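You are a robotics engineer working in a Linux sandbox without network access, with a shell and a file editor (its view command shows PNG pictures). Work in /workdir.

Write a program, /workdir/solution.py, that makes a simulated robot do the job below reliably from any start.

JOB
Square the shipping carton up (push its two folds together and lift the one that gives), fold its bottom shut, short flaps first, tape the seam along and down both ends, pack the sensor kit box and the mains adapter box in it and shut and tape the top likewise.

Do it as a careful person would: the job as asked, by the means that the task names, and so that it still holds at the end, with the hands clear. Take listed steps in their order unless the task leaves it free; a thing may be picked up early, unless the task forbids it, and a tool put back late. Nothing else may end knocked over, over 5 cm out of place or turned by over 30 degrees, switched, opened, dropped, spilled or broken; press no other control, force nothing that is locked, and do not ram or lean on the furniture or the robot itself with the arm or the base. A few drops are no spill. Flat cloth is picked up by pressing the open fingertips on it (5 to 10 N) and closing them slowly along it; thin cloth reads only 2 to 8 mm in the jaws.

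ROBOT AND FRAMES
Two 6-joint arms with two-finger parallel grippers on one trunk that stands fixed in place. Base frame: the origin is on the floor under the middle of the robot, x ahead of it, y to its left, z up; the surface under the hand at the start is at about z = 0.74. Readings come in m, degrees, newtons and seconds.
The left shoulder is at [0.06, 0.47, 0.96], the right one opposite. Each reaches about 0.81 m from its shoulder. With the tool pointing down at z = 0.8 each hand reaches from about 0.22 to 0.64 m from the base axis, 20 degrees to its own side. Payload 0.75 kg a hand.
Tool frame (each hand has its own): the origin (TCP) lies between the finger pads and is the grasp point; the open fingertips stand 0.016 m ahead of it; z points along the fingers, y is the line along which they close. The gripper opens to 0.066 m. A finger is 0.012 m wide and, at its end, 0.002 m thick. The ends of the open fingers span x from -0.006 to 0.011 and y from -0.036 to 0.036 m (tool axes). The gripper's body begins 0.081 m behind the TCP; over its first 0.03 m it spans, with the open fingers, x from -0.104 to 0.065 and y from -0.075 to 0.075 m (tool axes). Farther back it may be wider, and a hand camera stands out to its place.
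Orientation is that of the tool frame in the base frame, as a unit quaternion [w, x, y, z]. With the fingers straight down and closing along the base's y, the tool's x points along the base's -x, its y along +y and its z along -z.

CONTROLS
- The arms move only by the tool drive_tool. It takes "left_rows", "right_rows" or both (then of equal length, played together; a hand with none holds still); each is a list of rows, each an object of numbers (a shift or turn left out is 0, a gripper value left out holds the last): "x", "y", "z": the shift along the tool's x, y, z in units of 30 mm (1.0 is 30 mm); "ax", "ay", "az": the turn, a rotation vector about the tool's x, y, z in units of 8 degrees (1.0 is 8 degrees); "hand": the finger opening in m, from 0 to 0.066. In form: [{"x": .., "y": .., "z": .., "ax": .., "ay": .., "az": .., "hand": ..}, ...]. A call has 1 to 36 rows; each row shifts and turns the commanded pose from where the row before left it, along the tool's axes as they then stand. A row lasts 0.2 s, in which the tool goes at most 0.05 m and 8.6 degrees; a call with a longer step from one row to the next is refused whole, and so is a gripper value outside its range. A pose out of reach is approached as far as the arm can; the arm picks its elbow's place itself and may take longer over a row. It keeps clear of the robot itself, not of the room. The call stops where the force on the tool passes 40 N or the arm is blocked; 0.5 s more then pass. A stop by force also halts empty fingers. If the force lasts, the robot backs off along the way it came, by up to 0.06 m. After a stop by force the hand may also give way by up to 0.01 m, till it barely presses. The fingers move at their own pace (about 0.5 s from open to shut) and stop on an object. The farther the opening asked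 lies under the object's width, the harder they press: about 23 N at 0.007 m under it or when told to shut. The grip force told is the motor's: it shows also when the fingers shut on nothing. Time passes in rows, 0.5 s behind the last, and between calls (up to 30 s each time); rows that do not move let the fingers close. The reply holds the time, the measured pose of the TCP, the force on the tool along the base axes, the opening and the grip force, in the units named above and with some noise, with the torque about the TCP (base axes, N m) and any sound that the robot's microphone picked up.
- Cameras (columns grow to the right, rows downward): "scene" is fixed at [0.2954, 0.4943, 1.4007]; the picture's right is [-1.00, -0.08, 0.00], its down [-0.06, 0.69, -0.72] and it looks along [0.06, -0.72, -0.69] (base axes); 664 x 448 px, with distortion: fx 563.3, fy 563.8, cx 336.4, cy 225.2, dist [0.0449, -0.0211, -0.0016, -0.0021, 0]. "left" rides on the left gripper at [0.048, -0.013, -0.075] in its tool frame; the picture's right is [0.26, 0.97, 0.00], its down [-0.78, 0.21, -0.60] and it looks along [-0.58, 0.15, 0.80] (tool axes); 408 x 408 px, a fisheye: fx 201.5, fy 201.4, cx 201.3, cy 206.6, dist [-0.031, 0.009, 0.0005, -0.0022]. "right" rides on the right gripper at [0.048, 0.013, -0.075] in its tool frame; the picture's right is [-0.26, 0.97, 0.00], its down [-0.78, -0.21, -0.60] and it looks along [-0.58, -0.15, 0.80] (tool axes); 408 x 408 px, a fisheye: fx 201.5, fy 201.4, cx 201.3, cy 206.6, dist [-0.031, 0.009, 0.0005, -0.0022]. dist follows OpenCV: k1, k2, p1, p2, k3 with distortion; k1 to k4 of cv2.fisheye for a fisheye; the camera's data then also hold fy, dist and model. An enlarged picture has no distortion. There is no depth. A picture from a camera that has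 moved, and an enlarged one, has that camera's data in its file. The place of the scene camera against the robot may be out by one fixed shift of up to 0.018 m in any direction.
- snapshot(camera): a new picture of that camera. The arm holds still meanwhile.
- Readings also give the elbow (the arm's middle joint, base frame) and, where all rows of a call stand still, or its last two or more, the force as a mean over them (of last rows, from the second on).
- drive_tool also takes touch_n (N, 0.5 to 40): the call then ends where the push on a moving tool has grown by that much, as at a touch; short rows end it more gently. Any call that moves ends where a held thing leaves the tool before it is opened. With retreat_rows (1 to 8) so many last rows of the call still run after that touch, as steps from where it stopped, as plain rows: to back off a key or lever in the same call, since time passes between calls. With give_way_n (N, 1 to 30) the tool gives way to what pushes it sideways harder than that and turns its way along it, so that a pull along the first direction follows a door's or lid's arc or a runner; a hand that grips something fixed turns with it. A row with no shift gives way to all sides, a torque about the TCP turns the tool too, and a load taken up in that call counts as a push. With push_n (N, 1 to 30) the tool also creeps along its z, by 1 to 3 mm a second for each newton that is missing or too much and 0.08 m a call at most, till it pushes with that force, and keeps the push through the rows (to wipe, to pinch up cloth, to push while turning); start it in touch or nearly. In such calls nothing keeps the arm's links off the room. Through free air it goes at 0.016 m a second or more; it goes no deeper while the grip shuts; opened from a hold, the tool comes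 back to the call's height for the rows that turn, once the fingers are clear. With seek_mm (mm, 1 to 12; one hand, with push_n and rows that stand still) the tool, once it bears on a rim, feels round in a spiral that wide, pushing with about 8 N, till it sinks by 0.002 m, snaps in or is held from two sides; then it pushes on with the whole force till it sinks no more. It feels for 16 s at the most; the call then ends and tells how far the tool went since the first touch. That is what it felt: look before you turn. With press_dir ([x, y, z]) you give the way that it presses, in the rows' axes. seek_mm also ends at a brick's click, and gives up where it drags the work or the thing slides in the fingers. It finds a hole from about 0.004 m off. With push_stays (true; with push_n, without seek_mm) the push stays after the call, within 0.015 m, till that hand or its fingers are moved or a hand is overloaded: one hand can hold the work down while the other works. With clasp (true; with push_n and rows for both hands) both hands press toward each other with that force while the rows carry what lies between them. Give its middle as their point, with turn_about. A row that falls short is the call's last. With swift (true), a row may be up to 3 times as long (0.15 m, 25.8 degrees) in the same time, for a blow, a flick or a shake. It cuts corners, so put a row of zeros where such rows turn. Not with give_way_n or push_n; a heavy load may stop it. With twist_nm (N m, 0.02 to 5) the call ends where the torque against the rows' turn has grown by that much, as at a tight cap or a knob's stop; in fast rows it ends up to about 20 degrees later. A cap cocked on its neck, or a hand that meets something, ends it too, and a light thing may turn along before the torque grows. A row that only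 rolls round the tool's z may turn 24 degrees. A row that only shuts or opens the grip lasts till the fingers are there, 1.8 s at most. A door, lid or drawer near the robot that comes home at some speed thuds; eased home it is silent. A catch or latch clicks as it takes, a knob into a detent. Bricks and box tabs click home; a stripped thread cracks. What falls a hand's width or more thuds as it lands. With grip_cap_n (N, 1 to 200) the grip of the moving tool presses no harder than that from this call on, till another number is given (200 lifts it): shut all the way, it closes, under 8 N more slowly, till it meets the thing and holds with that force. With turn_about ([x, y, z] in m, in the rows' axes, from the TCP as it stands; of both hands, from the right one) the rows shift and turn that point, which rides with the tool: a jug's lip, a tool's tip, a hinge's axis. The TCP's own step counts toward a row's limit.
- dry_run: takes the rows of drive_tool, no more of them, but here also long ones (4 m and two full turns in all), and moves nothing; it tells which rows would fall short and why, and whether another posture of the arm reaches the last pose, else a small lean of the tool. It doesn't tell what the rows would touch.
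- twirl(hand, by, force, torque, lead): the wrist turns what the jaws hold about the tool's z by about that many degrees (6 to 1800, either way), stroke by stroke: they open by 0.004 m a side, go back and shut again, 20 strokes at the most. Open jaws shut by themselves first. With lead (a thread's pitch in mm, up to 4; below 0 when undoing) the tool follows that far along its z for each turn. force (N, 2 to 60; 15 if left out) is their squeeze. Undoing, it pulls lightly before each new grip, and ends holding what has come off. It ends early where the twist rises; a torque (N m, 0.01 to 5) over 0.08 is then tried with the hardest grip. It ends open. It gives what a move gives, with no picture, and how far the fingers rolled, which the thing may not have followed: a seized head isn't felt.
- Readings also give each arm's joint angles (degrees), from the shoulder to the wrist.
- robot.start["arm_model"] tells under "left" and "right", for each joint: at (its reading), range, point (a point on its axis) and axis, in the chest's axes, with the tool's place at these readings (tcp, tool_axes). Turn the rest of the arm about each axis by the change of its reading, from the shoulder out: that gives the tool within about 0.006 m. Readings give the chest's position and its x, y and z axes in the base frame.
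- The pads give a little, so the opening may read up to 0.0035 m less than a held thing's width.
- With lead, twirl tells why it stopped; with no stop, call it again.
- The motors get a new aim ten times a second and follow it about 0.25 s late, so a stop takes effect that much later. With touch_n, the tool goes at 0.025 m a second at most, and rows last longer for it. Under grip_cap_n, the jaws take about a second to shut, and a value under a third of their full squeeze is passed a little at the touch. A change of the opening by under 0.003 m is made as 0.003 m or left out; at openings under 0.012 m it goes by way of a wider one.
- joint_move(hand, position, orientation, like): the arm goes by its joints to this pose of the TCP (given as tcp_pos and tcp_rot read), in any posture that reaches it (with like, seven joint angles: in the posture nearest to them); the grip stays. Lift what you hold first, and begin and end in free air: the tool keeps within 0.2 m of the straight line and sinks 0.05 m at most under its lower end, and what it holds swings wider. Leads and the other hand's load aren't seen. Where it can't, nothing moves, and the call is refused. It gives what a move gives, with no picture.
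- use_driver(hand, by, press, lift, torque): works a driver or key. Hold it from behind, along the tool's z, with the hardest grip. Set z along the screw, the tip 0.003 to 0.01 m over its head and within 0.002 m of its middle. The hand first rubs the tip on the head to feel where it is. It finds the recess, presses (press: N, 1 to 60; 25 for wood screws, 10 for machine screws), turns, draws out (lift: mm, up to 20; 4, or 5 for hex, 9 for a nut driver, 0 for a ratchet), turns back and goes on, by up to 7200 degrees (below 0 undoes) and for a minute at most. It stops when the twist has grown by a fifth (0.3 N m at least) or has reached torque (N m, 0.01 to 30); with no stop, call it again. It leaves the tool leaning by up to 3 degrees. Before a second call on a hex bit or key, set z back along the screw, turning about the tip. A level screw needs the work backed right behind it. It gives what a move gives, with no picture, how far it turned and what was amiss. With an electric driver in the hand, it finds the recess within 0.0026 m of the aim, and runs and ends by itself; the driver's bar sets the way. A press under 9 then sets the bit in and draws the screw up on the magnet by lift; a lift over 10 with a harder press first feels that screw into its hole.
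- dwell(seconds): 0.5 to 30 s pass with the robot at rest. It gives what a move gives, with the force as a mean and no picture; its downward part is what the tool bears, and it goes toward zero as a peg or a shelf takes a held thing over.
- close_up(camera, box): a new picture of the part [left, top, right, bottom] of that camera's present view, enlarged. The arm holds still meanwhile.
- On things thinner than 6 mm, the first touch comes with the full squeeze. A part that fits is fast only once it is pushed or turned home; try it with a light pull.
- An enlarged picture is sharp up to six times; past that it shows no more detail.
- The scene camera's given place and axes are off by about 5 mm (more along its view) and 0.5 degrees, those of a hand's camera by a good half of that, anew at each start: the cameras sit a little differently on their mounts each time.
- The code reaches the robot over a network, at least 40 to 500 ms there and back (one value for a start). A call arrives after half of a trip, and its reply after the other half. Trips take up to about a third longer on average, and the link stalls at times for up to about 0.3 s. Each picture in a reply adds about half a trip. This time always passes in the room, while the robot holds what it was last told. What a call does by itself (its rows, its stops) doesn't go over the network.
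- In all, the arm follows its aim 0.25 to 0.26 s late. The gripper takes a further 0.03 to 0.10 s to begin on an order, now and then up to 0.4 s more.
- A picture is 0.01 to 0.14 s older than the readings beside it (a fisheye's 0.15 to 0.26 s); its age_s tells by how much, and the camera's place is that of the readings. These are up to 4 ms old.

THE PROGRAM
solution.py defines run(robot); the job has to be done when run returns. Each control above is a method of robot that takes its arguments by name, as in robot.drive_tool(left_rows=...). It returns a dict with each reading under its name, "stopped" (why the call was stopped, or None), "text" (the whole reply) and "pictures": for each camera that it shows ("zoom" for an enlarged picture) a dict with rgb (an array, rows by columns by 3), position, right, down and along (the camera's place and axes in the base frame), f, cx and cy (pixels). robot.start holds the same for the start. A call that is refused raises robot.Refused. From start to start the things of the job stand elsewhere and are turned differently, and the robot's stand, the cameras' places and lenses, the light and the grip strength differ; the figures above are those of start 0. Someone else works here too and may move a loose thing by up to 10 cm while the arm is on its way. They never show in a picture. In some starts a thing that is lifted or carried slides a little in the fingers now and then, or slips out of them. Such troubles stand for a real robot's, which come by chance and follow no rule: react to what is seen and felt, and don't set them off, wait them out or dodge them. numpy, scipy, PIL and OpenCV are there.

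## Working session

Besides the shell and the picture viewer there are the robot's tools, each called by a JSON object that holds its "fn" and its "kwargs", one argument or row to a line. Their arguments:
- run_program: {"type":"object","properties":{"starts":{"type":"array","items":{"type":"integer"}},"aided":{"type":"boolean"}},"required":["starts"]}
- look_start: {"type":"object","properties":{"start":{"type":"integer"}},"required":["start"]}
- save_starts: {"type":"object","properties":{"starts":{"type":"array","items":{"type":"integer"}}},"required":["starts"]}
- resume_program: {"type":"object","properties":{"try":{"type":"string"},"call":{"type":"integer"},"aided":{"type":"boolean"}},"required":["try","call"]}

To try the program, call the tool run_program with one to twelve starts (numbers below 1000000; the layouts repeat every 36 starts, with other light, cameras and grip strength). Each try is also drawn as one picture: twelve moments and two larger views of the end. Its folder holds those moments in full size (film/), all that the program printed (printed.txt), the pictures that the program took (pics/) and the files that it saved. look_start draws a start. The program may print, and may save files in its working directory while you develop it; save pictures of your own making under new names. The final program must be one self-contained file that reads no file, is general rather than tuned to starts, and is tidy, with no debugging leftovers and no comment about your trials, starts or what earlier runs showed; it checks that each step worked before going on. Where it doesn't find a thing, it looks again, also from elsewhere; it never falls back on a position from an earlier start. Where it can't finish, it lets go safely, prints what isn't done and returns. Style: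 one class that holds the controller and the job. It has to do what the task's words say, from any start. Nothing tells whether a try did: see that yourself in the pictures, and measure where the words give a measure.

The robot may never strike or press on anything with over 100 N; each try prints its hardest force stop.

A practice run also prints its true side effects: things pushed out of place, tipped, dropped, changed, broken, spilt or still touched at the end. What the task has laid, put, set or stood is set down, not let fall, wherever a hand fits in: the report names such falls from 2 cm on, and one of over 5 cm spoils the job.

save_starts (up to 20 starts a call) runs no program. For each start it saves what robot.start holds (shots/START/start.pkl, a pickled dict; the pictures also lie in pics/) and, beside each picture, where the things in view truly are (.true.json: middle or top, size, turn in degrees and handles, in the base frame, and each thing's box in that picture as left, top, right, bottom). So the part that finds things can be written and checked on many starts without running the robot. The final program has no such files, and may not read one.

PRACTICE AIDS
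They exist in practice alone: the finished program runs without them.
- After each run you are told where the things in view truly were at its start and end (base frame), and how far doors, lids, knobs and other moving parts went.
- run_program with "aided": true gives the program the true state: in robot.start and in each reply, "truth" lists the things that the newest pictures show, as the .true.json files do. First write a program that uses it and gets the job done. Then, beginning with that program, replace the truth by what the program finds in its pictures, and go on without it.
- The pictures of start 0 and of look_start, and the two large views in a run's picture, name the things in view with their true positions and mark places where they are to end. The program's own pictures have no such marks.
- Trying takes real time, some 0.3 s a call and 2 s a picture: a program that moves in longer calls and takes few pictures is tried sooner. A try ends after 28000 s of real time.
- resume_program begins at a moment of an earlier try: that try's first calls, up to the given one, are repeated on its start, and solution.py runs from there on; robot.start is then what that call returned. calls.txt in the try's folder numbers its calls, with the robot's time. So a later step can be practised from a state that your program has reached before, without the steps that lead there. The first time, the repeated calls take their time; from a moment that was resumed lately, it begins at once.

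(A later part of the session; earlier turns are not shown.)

```bash
cd /workdir && cat src/b_see.py
```

```text
# ---- seeing: a view is a hand camera's picture; a shape is a thing's faces and the dark lines on it

def pixels(view, points):
    """Where points show in a fisheye view."""
    c = (points - view["position"]) @ view["axes"].T
    r = np.hypot(c[..., 0], c[..., 1]) + 1e-9
    a = np.arctan2(r, c[..., 2])
    scale = a * np.polyval([*view["dist"][::-1], 1], a * a) / r
    return np.stack([view["cx"] + view["f"] * c[..., 0] * scale, view["cy"] + view["fy"] * c[..., 1] * scale], -1)


def sample(view, uv):
    """The colours at an array of picture places."""
    flat = uv.reshape(-1, uv.shape[-2], 2).astype(np.float32)
    colours = cv2.remap(view["colour"], flat, None, cv2.INTER_LINEAR, borderMode=cv2.BORDER_REPLICATE)
    return colours.reshape(*uv.shape[:-1], 3)


def in_sight(view, points):
    """Which points lie within the view and behind no part of the robot."""
    ray = points - view["position"]
    far = np.linalg.norm(ray, axis=-1, keepdims=True)
    ray = ray / far
    seen = ray @ view["axes"][2] > np.cos(np.radians(55))
    centres, radii = view["robot"]
    offsets = centres - view["position"]
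    along = ray @ offsets.T
    hidden = (np.sum(offsets ** 2, 1) - along ** 2 < radii ** 2) & (along > 0) & (along < far)
    return seen & ~hidden.any(-1)


def behind(faces, eye, points):
    """Which points a face hides; a face is a parallelogram, given by its corners."""
    corner, a, b = faces[:, 0], faces[:, 1] - faces[:, 0], faces[:, 3] - faces[:, 0]
    ray = points - eye
    matrix = np.stack(np.broadcast_arrays(a, b, -ray[:, None]), -1) + 1e-9 * np.eye(3)
    u, v, t = np.moveaxis(np.linalg.solve(matrix, np.broadcast_to(eye - corner, matrix.shape[:-1])[..., None])[..., 0], -1, 0)
    ahead = (1 - t) * np.linalg.norm(ray, axis=1)[:, None]
    return ((abs(u - 0.5) < 0.51) & (abs(v - 0.5) < 0.51) & (t > 0) & (ahead > 0.004)).any(1)


def plate(corner, a, b):
    return [corner, corner + a, corner + a + b, corner + b]


def sides(outline):
    return [(outline[i - 1], outline[i]) for i in range(len(outline))]


def cuboid(centre, size, R):
    """A cuboid's top and side faces, and its edges."""
    low = plate(centre - R @ size / 2, R[:, 0] * size[0], R[:, 1] * size[1])
    up = R[:, 2] * size[2]
    top = [p + up for p in low]
    return [top] + [plate(p, q - p, up) for p, q in sides(low)], sides(top) + sides(low) + list(zip(low, top))


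def edge_marks(view, ends, dark, reach):
    """For short stretches of outline: their normals, and the offsets and strengths of the best edges beside them."""
    tangent = ends[:, 1] - ends[:, 0]
    normal = tangent[:, ::-1] * (-1, 1) / np.linalg.norm(tangent, axis=1)[:, None]
    line = ends[:, None, 0] + tangent[:, None] * np.linspace(0.05, 0.95, 9)[:, None]
    offsets = np.arange(-reach - 3, reach + 3.1, 0.5)
    profile = sample(view, line[:, :, None] + normal[:, None, None] * offsets[:, None]).mean(1)
    profile /= profile.mean(1, keepdims=True)
    step = profile[:, 8:-4] - profile[:, 4:-8]
    light = profile.mean(-1)
    ridge = np.maximum(np.minimum(light[:, 12:], light[:, :-12]) - light[:, 6:-6], 0)
    strength = np.where(dark[:, None], ridge, np.sqrt(step.mean(-1) ** 2 + 4 * step.var(-1)))
    before, middle, after = strength[:, :-2], strength[:, 1:-1], strength[:, 2:]
    peaks = np.where((middle > before) & (middle >= after), middle, 0)
    place = offsets[7:-7] + 0.25 * np.clip((after - before) / (2 * middle - before - after + 1e-9), -1, 1)
    best = np.argsort(-peaks, axis=1)[:, :6]
    height = np.take_along_axis(peaks, best, 1) ** 2
    return normal, np.take_along_axis(place, best, 1), height / (height + 0.04 ** 2)


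def outline(views, shape, values):
    """A shape's faces, edges and which of those are dark lines, for each view.

    The last values are six for each view: by how much its hand is turned about the tips (degrees) and shifted."""
    faces, edges, lines = shape(values[:-6 * len(views)])
    dark = np.arange(len(edges) + len(lines)) >= len(edges)
    return [[view["tips"] + (np.array(part) - view["tips"] - error[3:]) @ rotation(np.radians(error[:3]))
             for part in (faces, edges + lines)] + [dark]
            for view, error in zip(views, values[-6 * len(views):].reshape(-1, 6))]


def edge_terms(view, faces, edges, dark, nudged, reach):
    """The edges found beside the visible outline, and how far each of the nudged outlines moves towards them."""
    parts = np.clip(np.linalg.norm(np.diff(pixels(view, edges), axis=1), axis=-1)[:, 0] / 12, 1, 25).astype(int)
    which = np.repeat(np.arange(len(edges)), parts)
    shares = np.concatenate([(np.arange(n)[:, None] + (0, 1, 0.5)) / n for n in parts])[..., None]
    spots = edges[which, :1] * (1 - shares) + edges[which, 1:] * shares
    uv = pixels(view, spots)
    keep = in_sight(view, spots).all(1) & ~behind(faces, view["position"], spots[:, 2])
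    keep &= np.linalg.norm(uv[:, 1] - uv[:, 0], axis=1) > 3
    if not keep.any():
        return np.zeros((0, len(nudged))), np.zeros((0, 6)), np.zeros((0, 6))
    which, shares, uv = which[keep], shares[keep, 2], uv[keep]
    normal, place, weight = edge_marks(view, uv, dark[which], reach)
    moved = pixels(view, nudged[:, which, 0] * (1 - shares) + nudged[:, which, 1] * shares) - uv[:, 2]
    if 'DRAW' in globals(): view['drawn'] = uv, normal
    return np.sum(moved * normal, -1).T, place, weight


def align(views, shape, prior, scatter, reaches=(20, 8, 4)):
    """Fit a shape to the edges in some views, from prior values and their covariance.

    Gives the fitted values, their covariance and the share of the outline that was found."""
    count = len(prior)
    root = np.linalg.cholesky(scatter + 1e-14 * np.eye(count))
    x, random = np.zeros(count), np.random.default_rng(0)
    for reach in reaches:
        nudged = [outline(views, shape, prior + root @ (x + nudge)) for nudge in 0.01 * np.eye(count)]
        terms = [edge_terms(view, *lines, np.array([other[i][1] for other in nudged]), reach)
                 for i, (view, lines) in enumerate(zip(views, outline(views, shape, prior + root @ x)))]
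        J, place, weight = map(np.concatenate, zip(*terms))
        if len(J) < 8:
            return prior, scatter, 0.0
        J = J / 0.01
        tries = random.normal(size=(60, count))
        tries *= (np.linspace(0, 1, 60) * np.minimum(1.5, reach / np.abs(tries @ J.T).max(1)))[:, None]
        for blur in np.geomspace(reach / 5, 0.9, 10):
            match = weight * np.exp(-0.5 * ((place - (tries @ J.T)[..., None]) / blur) ** 2)
            trust = match / (match.sum(-1, keepdims=True) + 0.15) / (3 * blur ** 2)
            firmness = (J.T * trust.sum(-1)[:, None]) @ J + np.eye(count)
            tries = np.linalg.solve(firmness, ((trust * place).sum(-1) @ J - x)[..., None])[..., 0]
        found = match.max(-1)
        best = np.argmax(np.log(found + 0.15).sum(1) / 3 - 0.5 * np.sum((x + tries) ** 2, 1))
        x = x + tries[best]
    if 'DRAW' in globals(): DRAW(views, [len(t[0]) for t in terms], J @ tries[best], found[best])
    return prior + root @ x, root @ np.linalg.inv(firmness[best]) @ root.T, found[best].mean()


def finger_shape(p, R):
    corners = np.array([(0.0137, 0.0443, -0.008), (0.0091, 0.0331, 0.016), (-0.0002, 0.0323, 0.016),
                        (-0.0129, 0.0357, -0.02)])
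    edges = [edge for s in (-1, 1) for edge in sides(p + (corners * (1, s, 1)) @ R.T)[1:]]
    return lambda v: ([plate(p + R[:, 2], X, Y)], edges, [])


def box_shape(name, floor, screens):
    def shape(v):
        faces, edges = cuboid(vec(v[0], v[1], floor + BOXES[name][2] / 2), BOXES[name], turn(2, v[2]))
        return [*faces, *screens], edges, []
    return shape


def gun_shape(p, G):
    """The tape gun: its handle, the rims of its roll and its roller, and the dark core of the roll."""
    def ring(centre, radius, count):
        return p + (centre + radius * turn(2, np.linspace(0, 360, count, endpoint=False))[:, :, 0]) @ G.T
    faces, edges = cuboid(p, vec(0.129, 0.0212, 0.028), G)
    lines, waist, half = [], ring(ROLL, 0.052, 12), 0.026 * G[:, 2]
    faces += [plate(a - half, b - a, 2 * half) for a, b in sides(waist)] + [waist[k::3] for k in range(3)]
    for side in (Z, -Z):
        edges += sides(ring(ROLL + 0.026 * side, 0.054, 30)) + sides(ring(ROLLER + 0.027 * side, 0.0125, 8))
        lines += sides(ring(ROLL + 0.026 * side, 0.0368, 24))
    return faces, edges, lines


def pack_shape(v):
    """The flat carton: its outline, the slots between the upper layer's flaps, and their creases."""
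    def at(along, across):
        height = TABLE + np.interp(along, (-0.18, -0.03), (0.007, 0.0135))
        return vec(v[0], v[1], height) + turn(2, v[2]) @ vec(along, across, 0)
    edges = [(at(-0.1808, -0.1237), at(-0.1808, 0.1237)), (at(0.1804, -0.127), at(0.1804, 0.127))]
    lines = []
    for s in (-1, 1):
        edges += [(at(-0.1808, s * 0.1237), at(-0.0295, s * 0.1237)), (at(-0.0295, s * 0.127), at(0.1804, s * 0.127))]
        lines += [(at(-0.0295, s * 0.053), at(-0.0295, s * 0.12)), (at(-0.0295, s * 0.0513), at(0.1804, s * 0.0513)),
                  (at(-0.0295, s * 0.047), at(-0.1808, s * 0.047))]
    return [plate(vec(0, 0, TABLE), X, Y)], edges, lines


def carton_frame(stance, x, y, yaw, shear=0.0):
    """The carton's middle and its axes, which are skew by `shear` degrees while it is not square."""
    skew = np.column_stack([X, heading(90 - shear), Z])
    if stance == "lying":
        return vec(x, y, TABLE + SKIN + WIDE * skew[1, 1]), turn(2, yaw) @ turn(0, -90) @ skew
    return vec(x, y, MIDDLE_HEIGHT[stance]), turn(2, yaw) @ skew


def shut_shape(stance):
    def shape(v):
        height = MIDDLE_HEIGHT[stance] + HIGH_HINGE + SKIN - TABLE
        return *cuboid(vec(v[0], v[1], TABLE + height / 2), vec(2 * (LONG + SKIN), 2 * (WIDE + SKIN), height), turn(2, v[2])), []
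    return shape


def carton_shape(stance):
    """The opened carton, from its x, y, yaw and shear and the angles of its upper flaps."""
    def shape(v):
        centre, C = carton_frame(stance, *v[:4])
        faces, edges = [], []
        for (name, out), angle in zip(FLAPS.items(), v[4:]):
            hinge, (along, away, off) = flap_frame(name, angle)[0], flap_frame(name, angle)[1].T
            half = abs(along @ (LONG, WIDE, 0))
            depth = 2 * hinge[2] + (SKIN if stance == "upright" else FLAP)
            wall = plate(hinge + out * SKIN - along * (half + SKIN), 2 * along * (half + SKIN), -Z * depth)
            flap = plate(hinge + off * SKIN / 2 - along * (half - 0.003), 2 * along * (half - 0.003), away * FLAP)
            faces += [wall, flap]
            edges += sides(wall)[2:] + sides(flap)
        return centre + np.array(faces) @ C.T, list(centre + np.array(edges) @ C.T), []
    return shape


# Colours as log brightness, log red/green and log green/blue against the table's wood: their middle and their spread.
COLOURS = {PACK: ((-0.05, 0.06, 0.08), (0.25, 0.05, 0.06)), KIT: ((0.22, -0.11, -0.23), (0.2, 0.08, 0.08)),
           ADAPTER: ((-0.13, -0.65, -0.26), (0.3, 0.25, 0.12)), GUN: ((-0.45, 0.82, -0.14), (0.35, 0.25, 0.15)),
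           "table": ((-0.12, 0.02, 0.03), (0.36, 0.09, 0.11))}
CELL = 0.005
GRID = np.stack(np.meshgrid(np.arange(0.05, 0.9, CELL), np.arange(-0.8, 0.65, CELL), [0.0], indexing="ij"), -1)[:, :, 0]


def tints(view, points):
    return np.log(sample(view, pixels(view, points))) @ np.array([[1 / 3, 1, 0], [1 / 3, -1, 1], [1 / 3, 0, -1]])


def chart(view, name, height):
    """A view laid onto a level plane: how much each cell has a thing's colour, and which cells show."""
    points = GRID + Z * height
    tint, seen = tints(view, points), in_sight(view, points)
    wood = tint[seen & (abs(tint[..., 1] - 0.15) < 0.15) & (abs(tint[..., 2] - 0.28) < 0.2)]
    if len(wood) < 200:
        return np.zeros(seen.shape), np.zeros_like(seen)
    wood = wood[wood[:, 0] > np.percentile(wood[:, 0], 40)]
    middle, spread = COLOURS[name]
    return np.exp(-0.5 * np.sum(((tint - np.median(wood, 0) - middle) / spread) ** 2, -1)) * seen, seen


def footprint(name, points, margin=0.0):
    """Which points, in a thing's own frame, lie on its coloured top (the gun's handle) or within a margin of it."""
    half = BOXES[name][:2] / 2 if name in BOXES else vec(0.18, 0.125) if name == PACK else vec(0.065, 0.012)
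    return np.all(abs(points[..., :2]) < half + margin, -1)


def candidates(views, name, height, count=3):
    """The places (x, y, yaw) where a thing's colour and outline stand out most, and by how much."""
    match, seen = np.sum([chart(view, name, height) for view in views], 0)
    layers = np.dstack([match / np.maximum(seen, 1), seen > 0]).astype(np.float32)
    span = np.arange(-50, 51) * CELL
    patch = np.stack(np.meshgrid(span, span, [0.0], indexing="ij"), -1)[:, :, 0]
    yaws, scores = np.arange(0, 180, 6), []
    for yaw in yaws:
        core, inside, around = (footprint(name, patch @ turn(2, yaw), margin) for margin in (-0.03, 0, 0.025))
        means = []
        for mask in (inside & ~core, around & ~inside):
            sums = cv2.filter2D(layers, -1, (mask / mask.sum()).astype(np.float32), borderType=cv2.BORDER_CONSTANT)
            means.append((sums[..., 0] / np.maximum(sums[..., 1], 0.05), sums[..., 1]))
        scores.append((means[0][0] - means[1][0]) * np.sqrt(np.clip(np.minimum(means[0][1], means[1][1]), 0, 1)))
    scores, found = np.array(scores), []
    for _ in range(count):
        k, i, j = np.unravel_index(scores.argmax(), scores.shape)
        found.append((vec(*GRID[i, j, :2], yaws[k]), scores[k, i, j]))
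        scores[:, np.linalg.norm(GRID - GRID[i, j], axis=-1) < 0.04] = -1
    return found
```

```bash
cd /workdir && cat src/d_sight.py
```

```text
class Sight(Arms):
    def __init__(self, robot):
        super().__init__(robot)
        self.mount = {h: np.zeros(3) for h in HANDS}
        one_arm = np.diag([0.6, 0.5, 0.6, 2.7, 1.2, 2.8]) ** 2
        self.doubt = block_diag(one_arm, one_arm)
        self.things = {}
        self.lie = "face up"
        self.solids["unknown"] = block((0.55, 0, TABLE), (0.7, 1.6, 0.26))

    # ---- looking

    def look(self, hand):
        picture = self.call("snapshot", camera=hand)["pictures"][hand]
        q, (p, R) = self.reading(hand)
        y = self.opening(hand) / 2
        mate = HANDS[hand == "left"]
        fingers = [(0.002, s * (y + out), z, r) for s in (-1, 1)
                   for out, z, r in ((0.001, 0.011, 0.008), (0.004, 0, 0.011), (0.008, -0.013, 0.015),
                                     (0.013, -0.028, 0.02), (0.022, -0.04, 0.026), (0.02, -0.06, 0.026))]
        view = {key: picture[key] for key in ("f", "fy", "cx", "cy", "dist")}
        view.update(hand=hand, reading=(q, (p, R)), colour=cv2.GaussianBlur(picture["rgb"].astype("f4"), (0, 0), 0.7) + 12,
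                    camera=((picture["position"] - p) @ R, np.array([picture[k] for k in ("right", "down", "along")]) @ R),
                    fingers=np.array(fingers), mate=self.spheres(mate, self.joints(mate)))
        return self.placed(view)

    def placed(self, view):
        """A view with its camera and the robot's outline where the calibration now puts them."""
        hand, (q, pose) = view["hand"], view["reading"]
        p, R = self.corrected(hand, q, pose)
        axes, shifts = self.levers(hand, q + self.offset[hand], TIP * Z)
        slopes = np.zeros((6, 2, 6))
        slopes[:, HANDS.index(hand)] = np.hstack([axes, np.radians(shifts)]).T
        centres, radii = view["mate"]
        return dict(view, position=p + R @ (view["camera"][0] + self.mount[hand]), axes=view["camera"][1] @ R.T,
                    tips=p + TIP * R[:, 2], slopes=slopes.reshape(6, 12),
                    robot=(np.vstack([p + view["fingers"][:, :3] @ R.T, centres]), np.r_[view["fingers"][:, 3], radii + 0.008]))

    def watch(self, hand, point, attitudes, distance):
        """Look at a point from the first of the (yaw, pitch, roll) attitudes that can be had."""
        tools = [aim(*attitude) for attitude in attitudes]
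        options = [(hand, [tips_at(point - R[:, 2] * distance, R)], 0.9 ** k) for k, R in enumerate(tools)]
        self.approach(self.choose(options, width=0.066), grip=0.066, exactly=False)
        return self.look(hand)

    def overview(self, hand, pitches=(92, 66)):
        """Look over a hand's half of the table."""
        y = 0.14 if hand == "left" else -0.3
        spots = [(vec(0.34 + (92 - pitch) * 0.0015, y, 1.05), pitch) for pitch in pitches]
        return [self.watch(hand, spot, [(0, pitch), (0, pitch - 8), (0, pitch + 8)], 0) for spot, pitch in spots]

    def fit(self, views, shape, guess, scatter, reaches=(20, 8, 4)):
        """Fit a shape's values and corrections of the joint offsets, whose common covariance is `scatter`."""
        n = len(guess)
        slopes = block_diag(np.eye(n), np.vstack([view["slopes"] for view in views]))
        noise = np.r_[np.zeros(n), np.tile([0.25] * 3 + [0.001] * 3, len(views))]
        prior, spread = np.r_[guess, np.zeros(6 * len(views))], slopes @ scatter @ slopes.T + np.diag(noise ** 2)
        values, left, quality = align(views, shape, prior, spread, reaches)
        gain = np.linalg.solve(spread, slopes @ scatter).T
        return np.r_[guess, np.zeros(12)] + gain @ (values - prior), scatter - gain @ (spread - left) @ gain.T, quality

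    def locate(self, views, shape, guess, spread):
        """A shape's values near a guess, and the share of its outline that shows there."""
        values, _, quality = self.fit(views, shape, guess, block_diag(np.diag(spread) ** 2, self.doubt))
        return values[:-12], quality

    def shape_of(self, name, floor, lie):
        if name == GUN:
            axes, height = LIES[lie]
            return lambda v: gun_shape(vec(v[0], v[1], TABLE + height), turn(2, v[2]) @ axes)
        if name == PACK:
            return pack_shape
        return box_shape(name, floor, carton_shape(self.stance)(self.carton_state()[1])[0] if self.stance == "upright" else ())

    def search(self, name, views, floor=TABLE):
        """Where on the table or the deck a thing shows in some views; None if it doesn't."""
        best, merit = None, 0
        for guess, score in candidates(views, name, floor + (0.01 if name == PACK else 0.037)):
            for end, lie in product((0,) if name in BOXES else (0, 180), LIES if name == GUN else [self.lie]):
                values, quality = self.locate(views, self.shape_of(name, floor, lie), guess + (0, 0, end), (0.012, 0.012, 5))
                if 'LOUD' in globals(): print('   search', name, lie, values, round(score, 2), round(quality, 2))
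                on_deck = gap_to(self.solids["deck"], vec(*values[:2], DECK - 0.01)) < 0
                if on_deck == (floor == DECK) and score > 0.12 and quality > (0.48 if name == GUN else 0.3) and score * quality ** 2 > merit:
                    best, merit, self.lie = values, score * quality ** 2, lie
        return best

    def note_place(self, name, values, floor=TABLE):
        """Keep a thing's place (x, y, yaw) and keep clear of it."""
        x, y, yaw = values
        height = {GUN: LIES[self.lie][1], PACK: 0.007}.get(name, 0.02)
        centre, R = vec(x, y, floor + height), turn(2, yaw)
        self.things[name] = centre, wrap(yaw)
        if name == GUN:
            R = R @ LIES[self.lie][0]
            self.solids[GUN] = block(centre + R @ (0.157, 0.018, 0), (0.172, 0.127, 0.058), R)
            self.solids["handle"] = block(centre, (0.14, 0.03, 0.04), R)
        else:
            self.solids[name] = block(centre, (0.36, 0.25, 0.014) if name == PACK else BOXES[name], R)

    def find(self, name, views=()):
        """Find a thing in the views at hand, or else in new ones from elsewhere."""
        for pitches in (None, (92, 66), (80, 55)):
            if pitches:
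                views = self.overview("left", pitches) + self.overview("right", pitches)
            for floor in (TABLE, DECK) if name in BOXES else (TABLE,):
                if views and (values := self.search(name, views, floor)) is not None:
                    return self.note_place(name, values, floor)
        raise Trouble(f"can't find the {name}")

    def recheck(self, name, views):
        """Look for a thing where it was, or else all over the table; tell by how much its place has changed."""
        before, yaw = self.things[name]
        floor = DECK if before[2] > DECK else TABLE
        values, quality = self.locate(views, self.shape_of(name, floor, self.lie), (*before[:2], yaw), (0.008, 0.008, 4))
        if 'DRAW' in globals(): print('   recheck', name, values, round(quality, 2))
        if quality > (0.38 if name == PACK else 0.55):
            self.note_place(name, values, floor)
        else:
            self.find(name, views)
        centre, now = self.things[name]
        return np.linalg.norm(centre - before) + 0.001 * abs(wrap(now - yaw))

    # ---- getting ready

    def calibrate(self, views):
        """Find the joints' offsets from how the flat carton shows in one view after another."""
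        scatter = None
        for view in views:
            view, quality = self.placed(view), 0
            if scatter is not None:
                values, narrowed, quality = self.fit([view], pack_shape, place, scatter, (30, 14, 7, 4))
            if quality < 0.38 and (guess := self.search(PACK, [view])) is not None:
                fresh = block_diag(np.diag([0.04, 0.04, 8]) ** 2, self.doubt)
                values, narrowed, quality = self.fit([view], pack_shape, guess, fresh)
            if 'LOUD' in globals(): print('   calib', view['hand'], round(quality, 2), values if quality else '')
            if quality >= 0.38:
                place, scatter, self.doubt = values[:3], narrowed, narrowed[3:, 3:]
                self.note_place(PACK, place)
                for hand, change in zip(HANDS, values[3:].reshape(2, 6)):
                    self.offset[hand] = self.offset[hand] + change
                    self.target[hand] = self.target[hand] + change

    def map_table(self, views):
        """Find the table's near edge and what else stands on the table."""
        matches, sights = zip(*(chart(view, "table", TABLE) for view in views))
        free = np.any([cv2.medianBlur(match.astype(np.float32), 5) > 0.38 for match in matches], 0)
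        seen = np.any(sights, 0)
        share = free.sum(1) / np.maximum(seen.sum(1), 20)
        self.edge = GRID[np.argmax(share > 0.5), 0, 0]
        other = seen & ~free & (GRID[..., 0] > self.edge + 0.02)
        for name in (KIT, ADAPTER, GUN, "handle"):
            other &= gap_to(self.solids[name], GRID + Z * (TABLE + 0.02)) > (0.012 if name in BOXES else 0.03)
        tall = cv2.morphologyEx(other.astype(np.uint8), cv2.MORPH_OPEN, np.ones((9, 9), np.uint8)) > 0
        fronts = np.where(tall, GRID[..., 0], 1.0).min(0)
        first = 0
        for j in range(1, len(fronts) + 1):
            if j == len(fronts) or np.ptp(fronts[first:j + 1]) > 0.02:
                x, (y0, y1) = fronts[first:j].min(), GRID[0, [first, j - 1], 1]
                if x < self.edge + 0.5:
                    self.solids[f"clutter {j}"] = block((x + 0.2, (y0 + y1) / 2, TABLE), (0.43, y1 - y0 + 0.03, 0.26))
                first = j
        self.solids["back"] = block((self.edge + 0.65, 0, TABLE), (0.3, 1.6, 0.62))
        del self.solids["unknown"]

    def survey(self):
        views = {}
        for hand in HANDS if self.tips("right")[1] < -0.15 else HANDS[::-1]:
            self.mount[hand] = np.zeros(3)
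            views[hand] = self.overview(hand)
            view = dict(views[hand][-1], robot=(np.zeros((0, 3)), np.zeros(0)))
            p, R = self.pose(hand)
            error = align([view], finger_shape(p, R), np.zeros(6), np.diag([0.25] * 3 + [0.003] * 3) ** 2, (14, 6, 3))[0]
            self.mount[hand] = error[3:] @ R - 0.002 * Z
        views = [self.placed(view) for view in views["right"] + views["left"]]
        self.find(PACK, views)
        for hand, attitudes in (("right", [(80, 70, 0), (60, 52, 90)]), ("left", [(-45, 68, 0), (-90, 55, 0), (-90, 52, 90)])):
            for yaw, pitch, roll in attitudes:
                others = [(yaw * share, pitch - lower, roll) for lower in (0, 10, 20) for share in (1, 0.7, 0.45)]
                with suppress(Trouble):
                    views.append(self.watch(hand, self.things[PACK][0], others, 0.24))
            self.stand_by(hand)
        self.calibrate(views)
        views = [self.placed(view) for view in views]
        for name in (GUN, KIT, ADAPTER):
            self.find(name, views[:4])
        self.map_table(views)

    def stand_by(self, *hands):
        for hand in hands:
            self.approach(self.choose([(hand, [tips_at(vec(0.3, 0.36 * SIDE[hand], 1.06), aim(0, 80))], 1)]), exactly=False)
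```

```bash
cd /workdir && sed -n 1,270p src/e_job.py
```

```text
class Job(Sight):
    def __init__(self, robot):
        super().__init__(robot)
        self.stance, self.flaps, self.shear = "flat", dict.fromkeys(FLAPS, 0.0), 0.0
        self.last_seen, self.packed = [], set()
        self.pitches = cycle((58, 54, 61))
        self.gun_home, self.strip_laid, self.steer = None, False, 0.0

    def station(self):
        return float(np.clip(0.39, self.edge + 0.11, self.edge + 0.21))

    def middle(self):
        return vec(self.station(), 0, 90)

    # ---- the two boxes

    def grips_on(self, name):
        centre, yaw = self.things[name]
        tools = [(aim(yaw + back, pitch, roll), 1 + pitch / 45 - roll / 900) for back in (0, 180) for pitch in (90, 76, 62, 48)
                 for roll in (0, 180)]
        return [(h, [(centre + Z * up - R[:, 2] * off, R) for up, off in ((0.012, 0.08), (0.012, 0), (0.07, 0))], merit)
                for h in HANDS for R, merit in tools]

    def pick(self, name, grips):
        """Lift a box by the best of the grips that `grips(name)` offers; gives the hand."""
        for _ in range(4):
            choice = self.choose(grips(name), [name], 0.066)
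            hand, way = choice[:2]
            before, yaw = self.things[name]
            self.approach(choice, grip=0.066)
            if self.recheck(name, [self.look(hand)]) < 0.02:
                break
        else:
            raise Trouble(f"the {name} doesn't stay put")
        self.note("pick " + name)
        centre, now = self.things[name]
        swing = turn(2, wrap(now - yaw, 180))
        way = [(centre + swing @ (p - before), swing @ R) for p, R in way]
        self.go(0.015, **{hand: blend(way[0], way[1], 0.6)})
        self.settle(hand)
        self.go(0.01, **{hand: way[1]})
        self.grip(**{hand: 0.03})
        if not 0.037 < self.opening(hand) < 0.059:
            self.release(hand)
            raise Trouble(f"the grip on the {name} missed")
        p, R = self.pose(hand)
        self.hold(hand, name, R.T @ (centre - p) * (1, 0, 1), way[1][1].T @ turn(2, now), BOX_BALLS)
        del self.solids[name]
        self.go(0.012, **{hand: way[2]})
        return hand

    def hold(self, hand, name, offset, axes, balls):
        """Note what a hand holds, and where its middle and its axes lie in the tool's frame."""
        self.held[hand] = dict(name=name, offset=offset, axes=axes, width=self.opening(hand),
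                               balls=np.c_[offset + balls[:, :3] @ axes.T, balls[:, 3]])

    def draw_nearer(self, name):
        """Draw a box that can't be gripped where it lies into the open, with a fingertip on its lid."""
        centre, yaw = self.things[name]
        pull = 0.08 * unit(vec(self.station(), 0.05, centre[2]) - centre)
        options = []
        for h in HANDS:
            point = centre + Z * 0.02 + heading(yaw) * 0.015 * np.sign(heading(yaw) @ pull)
            for swing, pitch, roll in product((0, -25, 25), (47, 55, 70), (90, -90)):
                R = aim(bearing(point - self.shoulder[h]) + swing, pitch, roll)
                moves = (Z * 0.04, 0 * Z, pull, pull + Z * 0.05)
                options.append((h, [tips_at(point + move, R) for move in moves], 1))
        (hand, way), = self.approach(self.choose(options, [name], 0), grip=0).items()
        self.go(0.008, push={hand: -5 * Z}, **{hand: way[1]})
        self.go(0.008, **{hand: way[2]})
        self.go(0.012, push={hand: np.zeros(3)}, **{hand: way[3]})
        self.note_place(name, (*(centre + pull)[:2], yaw))
        self.shift(0.02, {hand: 0.066}, **{hand: -0.06 * way[3][1][:, 2]})
        self.find(name, [self.look(hand)])

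    def put_on_deck(self, hand):
        name, offset, axes = (self.held[hand][key] for key in ("name", "offset", "axes"))
        spot = vec(0.10, 0.08, DECK + 0.02) if name == ADAPTER else vec(0.09, -0.02, DECK + 0.02)
        options = [(hand, [(spot + Z * up - R @ offset, R) for up in (0.06, 0.003, 0.07)], 1)
                   for yaw in range(0, 360, 30) for R in [turn(2, yaw) @ axes.T]]
        way = self.approach(self.choose(options, ["load"]))[hand]
        self.go(0.008, **{hand: way[1]})
        self.release(hand)
        self.note_place(name, (*spot[:2], bearing(way[0][1] @ axes[:, 0])), DECK)
        self.go(0.015, **{hand: way[2]})
        self.stand_by(hand)

    def park(self, name):
        """Set a box aside on the robot's deck, which clears the table and brings it within the left hand's reach."""
        if self.things[name][0][2] > DECK and self.choose(self.deck_grips(name), [name], 0.066)[0]:
            return
        for _ in range(3):
            if self.choose(self.grips_on(name), [name], 0.066)[3] > 3:
                break
            self.draw_nearer(name)
        self.put_on_deck(self.pick(name, self.grips_on))

    # ---- opening the carton

    def see_pack(self):
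        centre = self.things[PACK][0]
        attitudes = [(yaw, pitch) for pitch in (70, 58) for yaw in (55, 30, 80)]
        return self.recheck(PACK, [self.watch("right", centre, attitudes, 0.24)])

    def line_up_pack(self):
        """Slide the flat carton to the middle of the table, its folds to the left and right, under two fingertips."""
        goals = [vec(self.station(), y, TABLE + 0.007) for y in (-0.06, -0.03, 0, 0.03, 0.06)]
        goal = max(goals, key=lambda goal: min(10, *(choice[3] for choice in self.opening_choices(goal + Y * -0.015, -90, 54))))
        for _ in range(7):
            self.see_pack()
            self.note("pack")
            centre, yaw = self.things[PACK]
            move, swing = goal - centre, np.clip(wrap(-90 - yaw), -40, 40)
            if np.linalg.norm(move) < 0.025 and abs(swing) < 5:
                return
            choices = []
            for h in HANDS:
                options = []
                for turned, pitch, roll in product((0, 25, -25, 50), (75, 62, 50), (90, -90)):
                    out = heading(SIDE[h] * (90 + turned) - swing / 2)
                    arm = out * min((0.14, 0.085) / (abs(out @ turn(2, yaw))[:2] + 1e-6)) + Z * 0.001
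                    points = [centre + arm + Z * 0.045, centre + arm]
                    points += [goal + turn(2, swing * share) @ arm for share in (0, 0.5, 1)]
                    R = aim(bearing(goal + arm - self.shoulder[h]), pitch, roll)
                    if points[1][0] > self.edge + 0.02:
                        options.append((h, [tips_at(p, R) for p in points + [points[-1] + Z * 0.05]], 1 - abs(turned) / 100))
                choices.append(self.choose(options, [PACK, "table"], 0))
            ways = self.approach(*choices, grip=0)
            self.go(0.008, push={h: -5 * Z for h in HANDS}, **{h: ways[h][1] for h in HANDS})
            self.go(0.01, **{h: ways[h][2:-1] for h in HANDS})
            self.go(0.012, push={h: np.zeros(3) for h in HANDS}, **{h: ways[h][-1] for h in HANDS})
            self.note_place(PACK, (*goal[:2], yaw + swing))
            self.stand_by("left")
        raise Trouble("the flat carton doesn't slide into place")

    def opening_choices(self, centre, yaw, pitch):
        """Ways for the left hand to stop its fold, and for the right one to lift the other about the crease under it."""
        u, base = heading(yaw), vec(*centre[:2], TABLE)
        stops = [(-0.197, 0.06), (-0.197, 0.001), (-0.172, 0.001), (-0.22, 0.008), (-0.27, 0.04)]
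        lifts = [(0.194, 0.06, pitch), (0.194, 0.011 * heading(pitch)[0], pitch), (0.194, 0.011 * heading(pitch)[0], pitch)]
        lifts += [(*((0.04, 0.002) + 0.154 * heading(angle)[:2]), np.interp(angle, (12, 55, 110), (pitch, 78, 88))) for angle, _ in OPENING]
        lifts.append((0.035, 0.195, 86))
        left = [("left", [tips_at(base + u * s + Z * up, aim(yaw, 42, roll)) for s, up in stops], 1) for roll in (90, -90)]
        right = [("right", [tips_at(base + u * s + Z * up, aim(yaw + 180, p)) for s, up, p in lifts], 1)]
        return self.choose(left, [PACK, "table"], 0), self.choose(right, [PACK, "table"], 0.03)

    def lift_fold(self, pitch):
        """Push the folds together and lift the right one, which gives, until the walls stand past the square.

        With its heel on the table, a finger at this pitch meets the fold on its crease, where the least force does."""
        centre, yaw = self.things[PACK]
        u, free = heading(yaw), {h: np.zeros(3) for h in HANDS}
        left, right = self.opening_choices(centre, yaw, pitch)
        ways = {**self.approach(right, grip=0.03), **self.approach(left, grip=0)}
        self.go(0.012, **{h: (way[1][0] + Z * 0.012, way[1][1]) for h, way in ways.items()})
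        self.go(0.002, push={h: -4 * Z for h in HANDS}, **{h: (way[1][0] - Z * 0.002, way[1][1]) for h, way in ways.items()})
        rise = {h: self.pose(h)[0][2] - way[1][0][2] + 0.0012 for h, way in ways.items()}
        stop, lift = ([(p + Z * rise[h], R) for p, R in ways[h]] for h in HANDS)
        self.go(push=free, left=stop[1], right=lift[1])
        self.settle(*HANDS, within=0.001)
        self.note(f"pop rise {rise}")
        self.go(0.003, left=stop[2])
        self.go(push={"left": 4 * u, "right": -4 * u}, left=[stop[2]] * 6, right=lift[2])
        spans = []
        for k, (angle, force) in enumerate(OPENING):
            along, up, _ = force * heading(angle)
            poses = {"left": stop[2]} if k < 8 else {}
            self.go(0.008, push={"left": max(along, 1) * u - Z, "right": -along * u - up * Z}, right=lift[k + 3], **poses)
            spans.append(np.linalg.norm(self.tips("left") - self.tips("right")))
            self.note(f"pop {angle} {spans[-1]:.3f}")
            if spans[0] < 0.345 or (k == 4 and spans[4] > spans[1] - 0.01):
                self.go(0.01, push={"left": 3 * u - Z, "right": -3 * u}, left=stop[2], right=lift[3])
                self.go(0.01, push=free, left=stop[1::-1], right=[blend(lift[1], lift[0], 0.2), lift[0]])
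                raise Trouble("the flat carton doesn't open")
            if k == 5:
                del self.solids[PACK]
                self.place_carton("lying", *(centre - u * 0.03)[:2], yaw + 180, 20)
            if k == 7:
                self.go(0.015, push={"left": free["left"]}, left=stop[-2:])
        self.go(0.02, push=free, right=lift[-1])

    def square_up(self):
        if self.stance == "flat":
            self.line_up_pack()
            self.mark('lined')
            self.lift_fold(next(self.pitches))
        try:
            self.see_carton(spread=0.012, shear=12)
            require(self.shear < 50, "the carton has fallen flat again")
        except Trouble:
            self.stance, self.last_seen = "flat", []
            del self.solids["carton"]
            self.find(PACK)
            raise

    # ---- the opened carton

    def spot(self, along=0.0, across=0.0, up=0.0):
        """A point of the carton: along its seam to the left, across it to the near side, and up from its middle."""
        return self.carton[0] + self.carton[1] @ vec(along, across, up)

    def place_carton(self, stance, x, y, yaw, shear=0.0, **flaps):
        self.stance, self.place, self.shear = stance, vec(x, y, yaw), shear
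        self.flaps.update(flaps)
        self.carton = centre, C = carton_frame(stance, x, y, yaw, shear if stance == "lying" else 0)
        if stance == "lying":
            self.solids["carton"] = block(centre, (2 * (LONG + abs(C[:, 1] @ C[:, 0]) * WIDE), 0.25, 2 * (centre[2] - TABLE)), turn(2, yaw))
            return
        top = centre[2] + HIGH_HINGE
        self.solids["carton"] = block((x, y, (top + TABLE) / 2), (2 * (LONG + SKIN), 2 * (WIDE + SKIN), top - TABLE), C)
        for name, angle in self.flaps.items():
            hinge, axes = flap_frame(name, angle)
            size = (2 * abs(axes[:, 0] @ (LONG, WIDE, 0)), FLAP, 2 * SKIN)
            self.solids[name] = block(centre + C @ (hinge + axes[:, 1] * FLAP / 2), size, C @ axes)

    def carton_state(self, **flaps):
        return self.stance, np.r_[self.place, self.shear, list({**self.flaps, **flaps}.values())]

    def carton_views(self, *hands):
        point, turned = vec(*self.carton[0][:2], max(self.carton[0][2], 0.83)), wrap(self.place[2] - 90)
        return [self.watch(h, point, [(turned / (1 + (h == "left")) - SIDE[h] * yaw, pitch)
                                      for pitch in (50, 60, 42) for yaw in (55, 40, 70)], 0.27) for h in hands]

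    def fit_carton(self, views, stance, guess, spread, shear=3):
        """The carton's state near a guess, and the share of its outline that shows there."""
        shape = (shut_shape if min(guess[-2:]) > 80 else carton_shape)(stance)
        values, quality = self.locate(views, shape, guess, np.r_[spread, spread, 400 * spread, shear, [8] * 4])
        return values, quality * any(in_sight(view, vec(*values[:2], MIDDLE_HEIGHT[stance])) for view in views)

    def confirm_carton(self, hand):
        values, quality = self.fit_carton(self.carton_views(hand), *self.carton_state(), 0.008)
        if 'DRAW' in globals(): print('   confirm', ((values[:3] - self.place) * (1000, 1000, 1)).round(), round(quality, 2))
        require(quality > 0.42 and np.linalg.norm(values[:2] - self.place[:2]) < 0.02, "the carton has been moved")

    def see_carton(self, *others, spread=0.008, shear=3):
        """Fit the carton to new views and give these. It is as it should now be, as last seen, or in another given state."""
        states = [self.carton_state(), *self.last_seen, *others]
        for elsewhere in (False, True):
            views = self.overview("left", (75,)) + self.overview("right", (75,)) if elsewhere else self.carton_views(*HANDS)
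            fits = []
            for move in NEARBY:
                for stance, guess in states:
                    moved = guess + np.r_[move, np.zeros(5)]
                    fits.append((stance, *self.fit_carton(views, stance, moved, 0.018 if any(move) else spread, shear)))
                stance, values, quality = max(fits, key=lambda fit: fit[2])
                if quality > 0.53:
                    break
            if quality > 0.42:
                self.place_carton(stance, *values[:4], **dict(zip(FLAPS, values[4:])))
                self.last_seen = [self.carton_state()]
                self.seen(values, [fit[2] for fit in fits], states[0][1])
                return views
        raise Trouble("can't find the carton")

    def clasp_ways(self, end, rolls, tool_roll, contact, pitches, gaps=(0.035, 0.035)):
        """Both hands' poses for clasping the short walls and rolling the carton over about its seam to a new place."""
        first, last = self.place[2], end[2]
        start = vec(*self.place[:2], MIDDLE_HEIGHT[self.stance])
        finish = vec(*end[:2], MIDDLE_HEIGHT["inverted" if self.stance == "lying" else "upright"] + 0.003)
        a, b = (centre + turn(2, yaw) @ turn(0, roll) @ contact for centre, yaw, roll in zip((start, finish), (first, last), rolls))
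        middle = vec(*(a + b)[:2] / 2, 0.915)
        stages = [(a + Z * 0.03, first, 0, gaps), (a, first, 0, gaps), (a, first, 0, (0, 0)), (a + Z * 0.04, first, 0, (0, 0))]
        stages += [(middle, (first + last) / 2, share, (0, 0)) for share in np.linspace(0, 1, 7)]
        stages += [(b + Z * 0.03, last, 1, (0, 0)), (b, last, 1, (0, 0)), (b, last, 1, (0.035, 0.035)), (b + Z * 0.05, last, 1, (0.05, 0.05))]
        ways = {h: [] for h in HANDS}
        for point, yaw, share, offs in stages:
            C = turn(2, yaw) @ turn(0, rolls[0] + (rolls[1] - rolls[0]) * share)
            pitch = pitches[0] + (pitches[1] - pitches[0]) * (1 - np.cos(np.pi * share)) / 2
            for h, off in zip(HANDS, offs):
                tool = C @ aim(90 + 90 * SIDE[h], pitch, tool_roll)
```

```bash
cd /workdir && sed -n 271,520p src/e_job.py
```

```text
                ways[h].append(tips_at(point + C[:, 0] * SIDE[h] * (LONG + SKIN + off), tool))
        return ways

    def clasp(self, choices, width, force):
        """Go through both hands' ways, pressing the fingertips on the short walls from the third pose on."""
        ways = self.approach(*choices, grip=width)
        across = [unit(left[0] - right[0]) * force for left, right in zip(ways["left"], ways["right"])]
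        for part, pace, pressing in ((slice(1, 2), 0.016, 0), (slice(2, 3), 0.008, 1), (slice(3, 4), 0.012, 1),
                                     (slice(4, -3), 0.013, 1), (slice(-3, -2), 0.008, 1), (slice(-2, None), 0.014, 0)):
            self.go(pace, push={h: -SIDE[h] * pressing * np.array(across[part]) for h in HANDS},
                    **{h: ways[h][part] for h in HANDS})
            self.note(f"clasp {part.start}")

    def on_carton(self, hand, ways, width, merits=None):
        options = [(hand, way, merit) for way, merit in zip(ways, merits or [1] * len(ways))]
        return self.choose(options, ["carton", *FLAPS], width)

    def from_above(self, hand, ways, width, merits):
        return self.on_carton(hand, [[(way[0][0] + Z * 0.05, way[0][1])] + way for way in ways], width, merits)

    def descend(self, *choices, grip):
        """Bring hands down along ways that were chosen from above, and give the rest of these ways by hand."""
        ways = {h: way[1:] for h, way in self.approach(*choices, grip=grip, exactly=False).items()}
        self.go(0.015, **{h: way[0] for h, way in ways.items()})
        self.settle(*ways)
        return ways

    def stand_up(self):
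        """Clasp the lying carton square and stand it on its top flaps."""
        if self.stance == "lying":
            lean = WIDE * np.sin(np.radians(self.shear))
            self.place[:2] += heading(self.place[2])[:2] * lean
            ways = self.clasp_ways(self.middle(), (-90, 0), 0, vec(0, -0.014, 0), (0, 0), (0.02, 0.025 + 2 * lean))
            self.clasp([self.on_carton(h, [ways[h]], 0.05) for h in HANDS], 0.05, 8)
            self.place_carton("inverted", *self.middle())
            self.see_carton(spread=0.012, shear=8)
        require(self.stance == "inverted", "the carton doesn't stand")

    def turn_over(self):
        if self.stance == "inverted":
            self.carry(self.middle())
            options = [self.clasp_ways(self.middle(), (0, roll), tool_roll, vec(0, 0, -0.018), (8, -8))
                       for roll in (180, -180) for tool_roll in (180, 0)]
            choices = max(([self.on_carton(h, [ways[h]], 0.05) for h in HANDS] for ways in options),
                          key=lambda pair: min(choice[3] for choice in pair))
            self.clasp(choices, 0.05, 6)
            self.place_carton("upright", *self.middle(), **dict.fromkeys(FLAPS, 0.0))
            self.see_carton(spread=0.012)
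        require(self.stance == "upright", "the carton is still upside down")

    def carry_choices(self, start, end, lift):
        """Ways to move the carton between two fingertips. These grip the card when they meet it squarely or at a wide slant."""
        stages = [(0, 0.03, 0.04), (0, 0, 0.03), (0, 0, 0)] + [(share, lift, 0) for share in np.linspace(0, 1, 4)]
        stages += [(1, 0.001, 0), (1, 0.001, 0.03), (1, 0.04, 0.05)]
        frames = [(*carton_frame(self.stance, *(start + (end - start) * share)), up, off) for share, up, off in stages]
        attitudes = list(product((0, 25, -25, 50, -50), (90, -90)))
        return [self.on_carton(h, [[tips_at(p + C @ (SIDE[h] * (LONG + SKIN + off), 0, 0.015 + up),
                                            C @ turn(0, cant) @ aim(90 + 90 * SIDE[h], 51, roll)) for p, C, up, off in frames]
                                   for cant, roll in attitudes], 0, [1 - abs(cant) / 200 for cant, _ in attitudes])
                for h in HANDS]

    def carry(self, end, within=0.012):
        """Move the carton to a place (x, y, yaw); once it is packed, it slides."""
        for _ in range(3):
            if np.linalg.norm((self.place - end) * (1, 1, 0.003)) < within:
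                return
            self.clasp(self.carry_choices(self.place, vec(*end), 0.015 * (self.stance == "inverted")), 0, 4.5)
            self.place_carton(self.stance, *end)
            self.see_carton()

    # ---- flaps

    def on_flap(self, name, angle, radius, off=0.0):
        """A point off the outer face of an upper flap that is folded in by `angle`, and the way to push it in."""
        hinge, axes = flap_frame(name, angle)
        return self.spot(*(hinge + axes @ (0, radius, SKIN + off))), -self.carton[1] @ axes[:, 2]

    def crease_choice(self, hand):
        """A way to fold a short flap right down with one finger and pinch it against its wall, so that it stays."""
        t, w = self.carton[1].T[:2]
        out = t * SIDE[hand]
        stages = [(self.flaps[hand], 0.035, 22)] + [(a, 0.002, lean) for a, lean in zip(SHORT_FOLD, (22, 20, 16, 12, 8, 8))]
        ways = []
        for pitch in (72, 64):
            way = []
            for angle, off, lean in stages:
                R = rotation(np.cross(Z, out) * np.radians(lean)) @ aim(bearing(-w), pitch)
                finger = R[:, 1] * np.sign(R[:, 1] @ out) * 0.034
                way.append(tips_at(self.on_flap(hand, angle, 0.045, off)[0] - w * 0.035 + finger, R))
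            pinch = tips_at(self.spot(SIDE[hand] * (LONG - 0.002), -0.035, LOW_HINGE - 0.024), R)
            ways.append(way + [pinch, (pinch[0] + Z * 0.07 + out * 0.015, R), (pinch[0] + Z * 0.13 + out * 0.06, R)])
        return self.from_above(hand, ways, 0.066, [1, 0.8])

    def flap_choice(self, hand, name, stages):
        """A way for closed fingertips, coming from their own side, through (angle, distance off) stages at a flap."""
        t, w = self.carton[1].T[:2]
        if name in HANDS:
            points = [self.on_flap(name, angle, 0.042, off)[0] - 0.035 * w for angle, off in stages]
            attitudes = product((0, 12, -12), (42, 34), (90, -90))
        else:
            points = [self.on_flap(name, angle, 0.052, off)[0] for angle, off in stages]
            attitudes = product(np.sign(stages[0][1]) * vec(12, 0, -15), (62, 55) if hand == "left" else (55, 46), (0,))
        ways = [[tips_at(p, aim(bearing(-SIDE[hand] * t) + swing, pitch, roll)) for p in points]
                for swing, pitch, roll in attitudes]
        return self.from_above(hand, ways, 0, [0.95 ** k for k in range(len(ways))])

    def near_flap_choice(self, stages, radius=0.052):
        """A way for both open fingertips of the left hand on the near flap, which keeps the carton from turning."""
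        t, w = self.carton[1].T[:2]
        points = [self.on_flap("near", angle, radius, off)[0] + 0.014 * t for angle, off in stages]
        ways = [[tips_at(p, aim(bearing(-w), pitch)) for p in points] for pitch in (30, 38)]
        return self.from_above("left", ways, 0.066, [1, 0.8])

    def fold(self, ways, names, angles, force):
        """Go on through the hands' ways, each hand pushing its flap through its row of angles against its spring."""
        push = {h: [force * min(k / 2, 1) * self.on_flap(names[h], min(angle, 90), 0)[1] for k, angle in enumerate(row)]
                for h, row in angles.items()}
        self.go(0.01, push={h: push[h][0] for h in ways}, **{h: ways[h][1] for h in ways})
        self.note("fold 0")
        self.go(0.009, push={h: push[h][1:] for h in ways}, **{h: ways[h][2:len(angles[h]) + 1] for h in ways})
        self.note("fold end")

    def fold_short_flaps(self, *creasing):
        """Fold both short flaps in. The named hands crease theirs; another stays on its flap and holds the carton down."""
        angles = {h: SHORT_FOLD if h in creasing else (0, 25, 50, 75, 95, 116) for h in HANDS}
        ways = {}
        for h in HANDS:
            stages = [(self.flaps[h], 0.035)] + [(a, 0.001) for a in angles[h]]
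            choice = self.crease_choice(h) if h in creasing else self.flap_choice(h, h, stages)
            ways.update(self.descend(choice, grip=0.066 * (h in creasing)))
        self.fold(ways, {h: h for h in HANDS}, angles, 4)
        self.go(0.01, push={h: -7 * Z * (h not in creasing) for h in HANDS},
                **{h: ways[h][-3 if h in creasing else -1] for h in HANDS})
        self.note("short down")
        self.grip(**dict.fromkeys(creasing, 0.004))
        self.note("pinched")
        self.grip(**dict.fromkeys(creasing, 0.066))
        self.go(0.02, **{h: ways[h][-2:] for h in creasing})
        self.place_carton(self.stance, *self.place, left=98, right=98)

    def fold_long_flap(self, hand):
        """Fold the near flap with the left hand or the far one with the right, and stay on it; gives the way off."""
        name = "near" if hand == "left" else "far"
        angles = np.linspace(np.clip(self.flaps[name] - 15, -12, 30), 90, 6)
        stages = [(angles[0], 0.04)] + [(a, 0.005) for a in angles] + [(65, 0.005), (40, 0.015), (25, 0.05)]
        choice = self.near_flap_choice(stages) if hand == "left" else self.flap_choice(hand, name, stages)
        ways = self.descend(choice, grip=0.066 * (hand == "left"))
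        self.fold(ways, {hand: name}, {hand: angles}, 2.7)
        self.go(push={hand: -8 * Z}, **{hand: [self.goal(hand)] * 2})
        self.place_carton(self.stance, *self.place, **{name: 90})
        self.note("long down")
        return {hand: ways[hand][-3:]}

    def let_up(self, ways, *others):
        """Leave the long flaps. They spring back halfway, where they still keep the short ones in."""
        self.go(0.012, push={h: np.zeros(3) for h in ways}, **ways)
        place, names = self.place, ["near" if h == "left" else "far" for h in ways]
        self.place_carton(self.stance, *place, **dict.fromkeys(names, 50))
        self.see_carton(*others)
        if np.linalg.norm(self.place[:2] - place[:2]) > 0.03:
            self.place_carton(self.stance, *self.place, **dict.fromkeys(names, 15))
            self.last_seen = [self.carton_state(**{name: 0}) for name in names]
            raise Trouble("the carton slid away under a flap")

    def folded(self, *names):
        return all(self.flaps[name] > (68 if name in HANDS else 28) for name in names)

    def shut_bottom(self):
        """The empty carton slides easily, so one hand always backs it against the other."""
        if not self.folded(*HANDS):
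            self.carry(self.middle(), 0.025)
            self.fold_short_flaps(*HANDS)
            self.see_carton()
            self.mark('short')
        require(self.folded(*HANDS), "a short flap stands out")
        self.carry(self.middle(), 0.025)
        clear, backing = self.descend(self.near_flap_choice([(0, 0.04), (0, 0)], -0.015), grip=0.066)["left"]
        self.go(0.008, left=backing)
        off = self.fold_long_flap("right")
        self.go(0.015, left=clear)
        self.let_up({**off, **self.fold_long_flap("left")})
        require(self.folded("near", "far"), "a long flap doesn't stay in")

    def shut_top(self):
        """Over the boxes the right flap can't be creased, so it is held until the near flap keeps it in."""
        if not self.folded("near"):
            self.carry(self.middle(), 0.025)
            jammed = self.carton_state(left=95, right=55, near=0)
            self.fold_short_flaps("left")
            off = self.fold_long_flap("left")
            self.shift(0.012, right=0.04 * Z - 0.06 * self.carton[1][:, 0])
            self.let_up(off, jammed)
            self.mark('near')
        require(self.folded("near", *HANDS), "the first three flaps don't stay in")
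        if not self.folded("far"):
            self.carry(self.middle(), 0.05)
            self.let_up({**self.fold_long_flap("left"), **self.fold_long_flap("right")})
        require(self.folded("far"), "the far flap doesn't stay in")

    def splay_long_flaps(self):
        """Bend the long flaps outwards, so that a hand fits into the carton."""
        names, angles = {"left": "near", "right": "far"}, (0, -25, -50, -72)
        stages = [(0, -0.03)] + [(a, -0.007) for a in angles] + [(-25, -0.03)]
        t = self.carton[1][:, 0]
        ways = self.descend(*(self.flap_choice(h, names[h], stages) for h in HANDS), grip=0)
        self.fold(ways, names, {h: angles for h in HANDS}, -2.5)
        self.go(0.012, push={h: np.zeros(3) for h in HANDS}, **{h: ways[h][-1] for h in HANDS})
        self.shift(0.02, **{h: Z * 0.06 + SIDE[h] * 0.02 * t for h in HANDS})
        self.place_carton(self.stance, *self.place, near=-32, far=-32)
        self.see_carton()

    # ---- packing

    def deck_grips(self, name):
        centre, yaw = self.things[name]
        return [("left", [(centre + Z * up, aim(yaw + back, 83)) for up in (0.09, 0.021, 0.08)], 1) for back in (0, 180)]

    def is_packed(self, name):
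        centre, C = self.carton
        return np.all(abs((self.things[name][0] - centre) @ C)[:2] < (LONG, WIDE))

    def pack(self, name):
        """Take a box from the deck and set it down in the carton, across the seam."""
        if not self.is_packed(name):
            self.park(name)
            self.carry(self.middle(), 0.025)
            if max(self.flaps["near"], self.flaps["far"]) > -18:
                self.splay_long_flaps()
            require(max(self.flaps["near"], self.flaps["far"]) < -18, "the long flaps don't stay open")
            self.pick(name, self.deck_grips)
            self.confirm_carton("right")
            w, way = self.carton[1][:, 1], []
            for along, height, lean in SET_DOWN[name]:
                R = rotation(w * np.radians(lean)) @ aim(bearing(-w), 83)
                way.append((vec(*self.spot(along)[:2], TABLE + height) - R @ self.held["left"]["offset"], R))
            self.approach(self.choose([("left", way, 1)], ["load", "carton", *FLAPS], 0.066))
            for pose in way[1:]:
                self.go(0.008, left=pose)
                self.note("lower " + name)
                require(self.pose("left")[0][2] - pose[0][2] < 0.02, f"the {name} doesn't go down into the carton")
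            self.release("left")
            self.note_place(name, (*self.spot(along)[:2], bearing(w)))
            self.go(0.01, left=way[-2::-1])
            self.recheck(name, [self.look("left")])
            self.see_carton()
            require(self.is_packed(name), f"the {name} isn't in the carton")
        del self.solids[name]
        self.packed.add(name)
```

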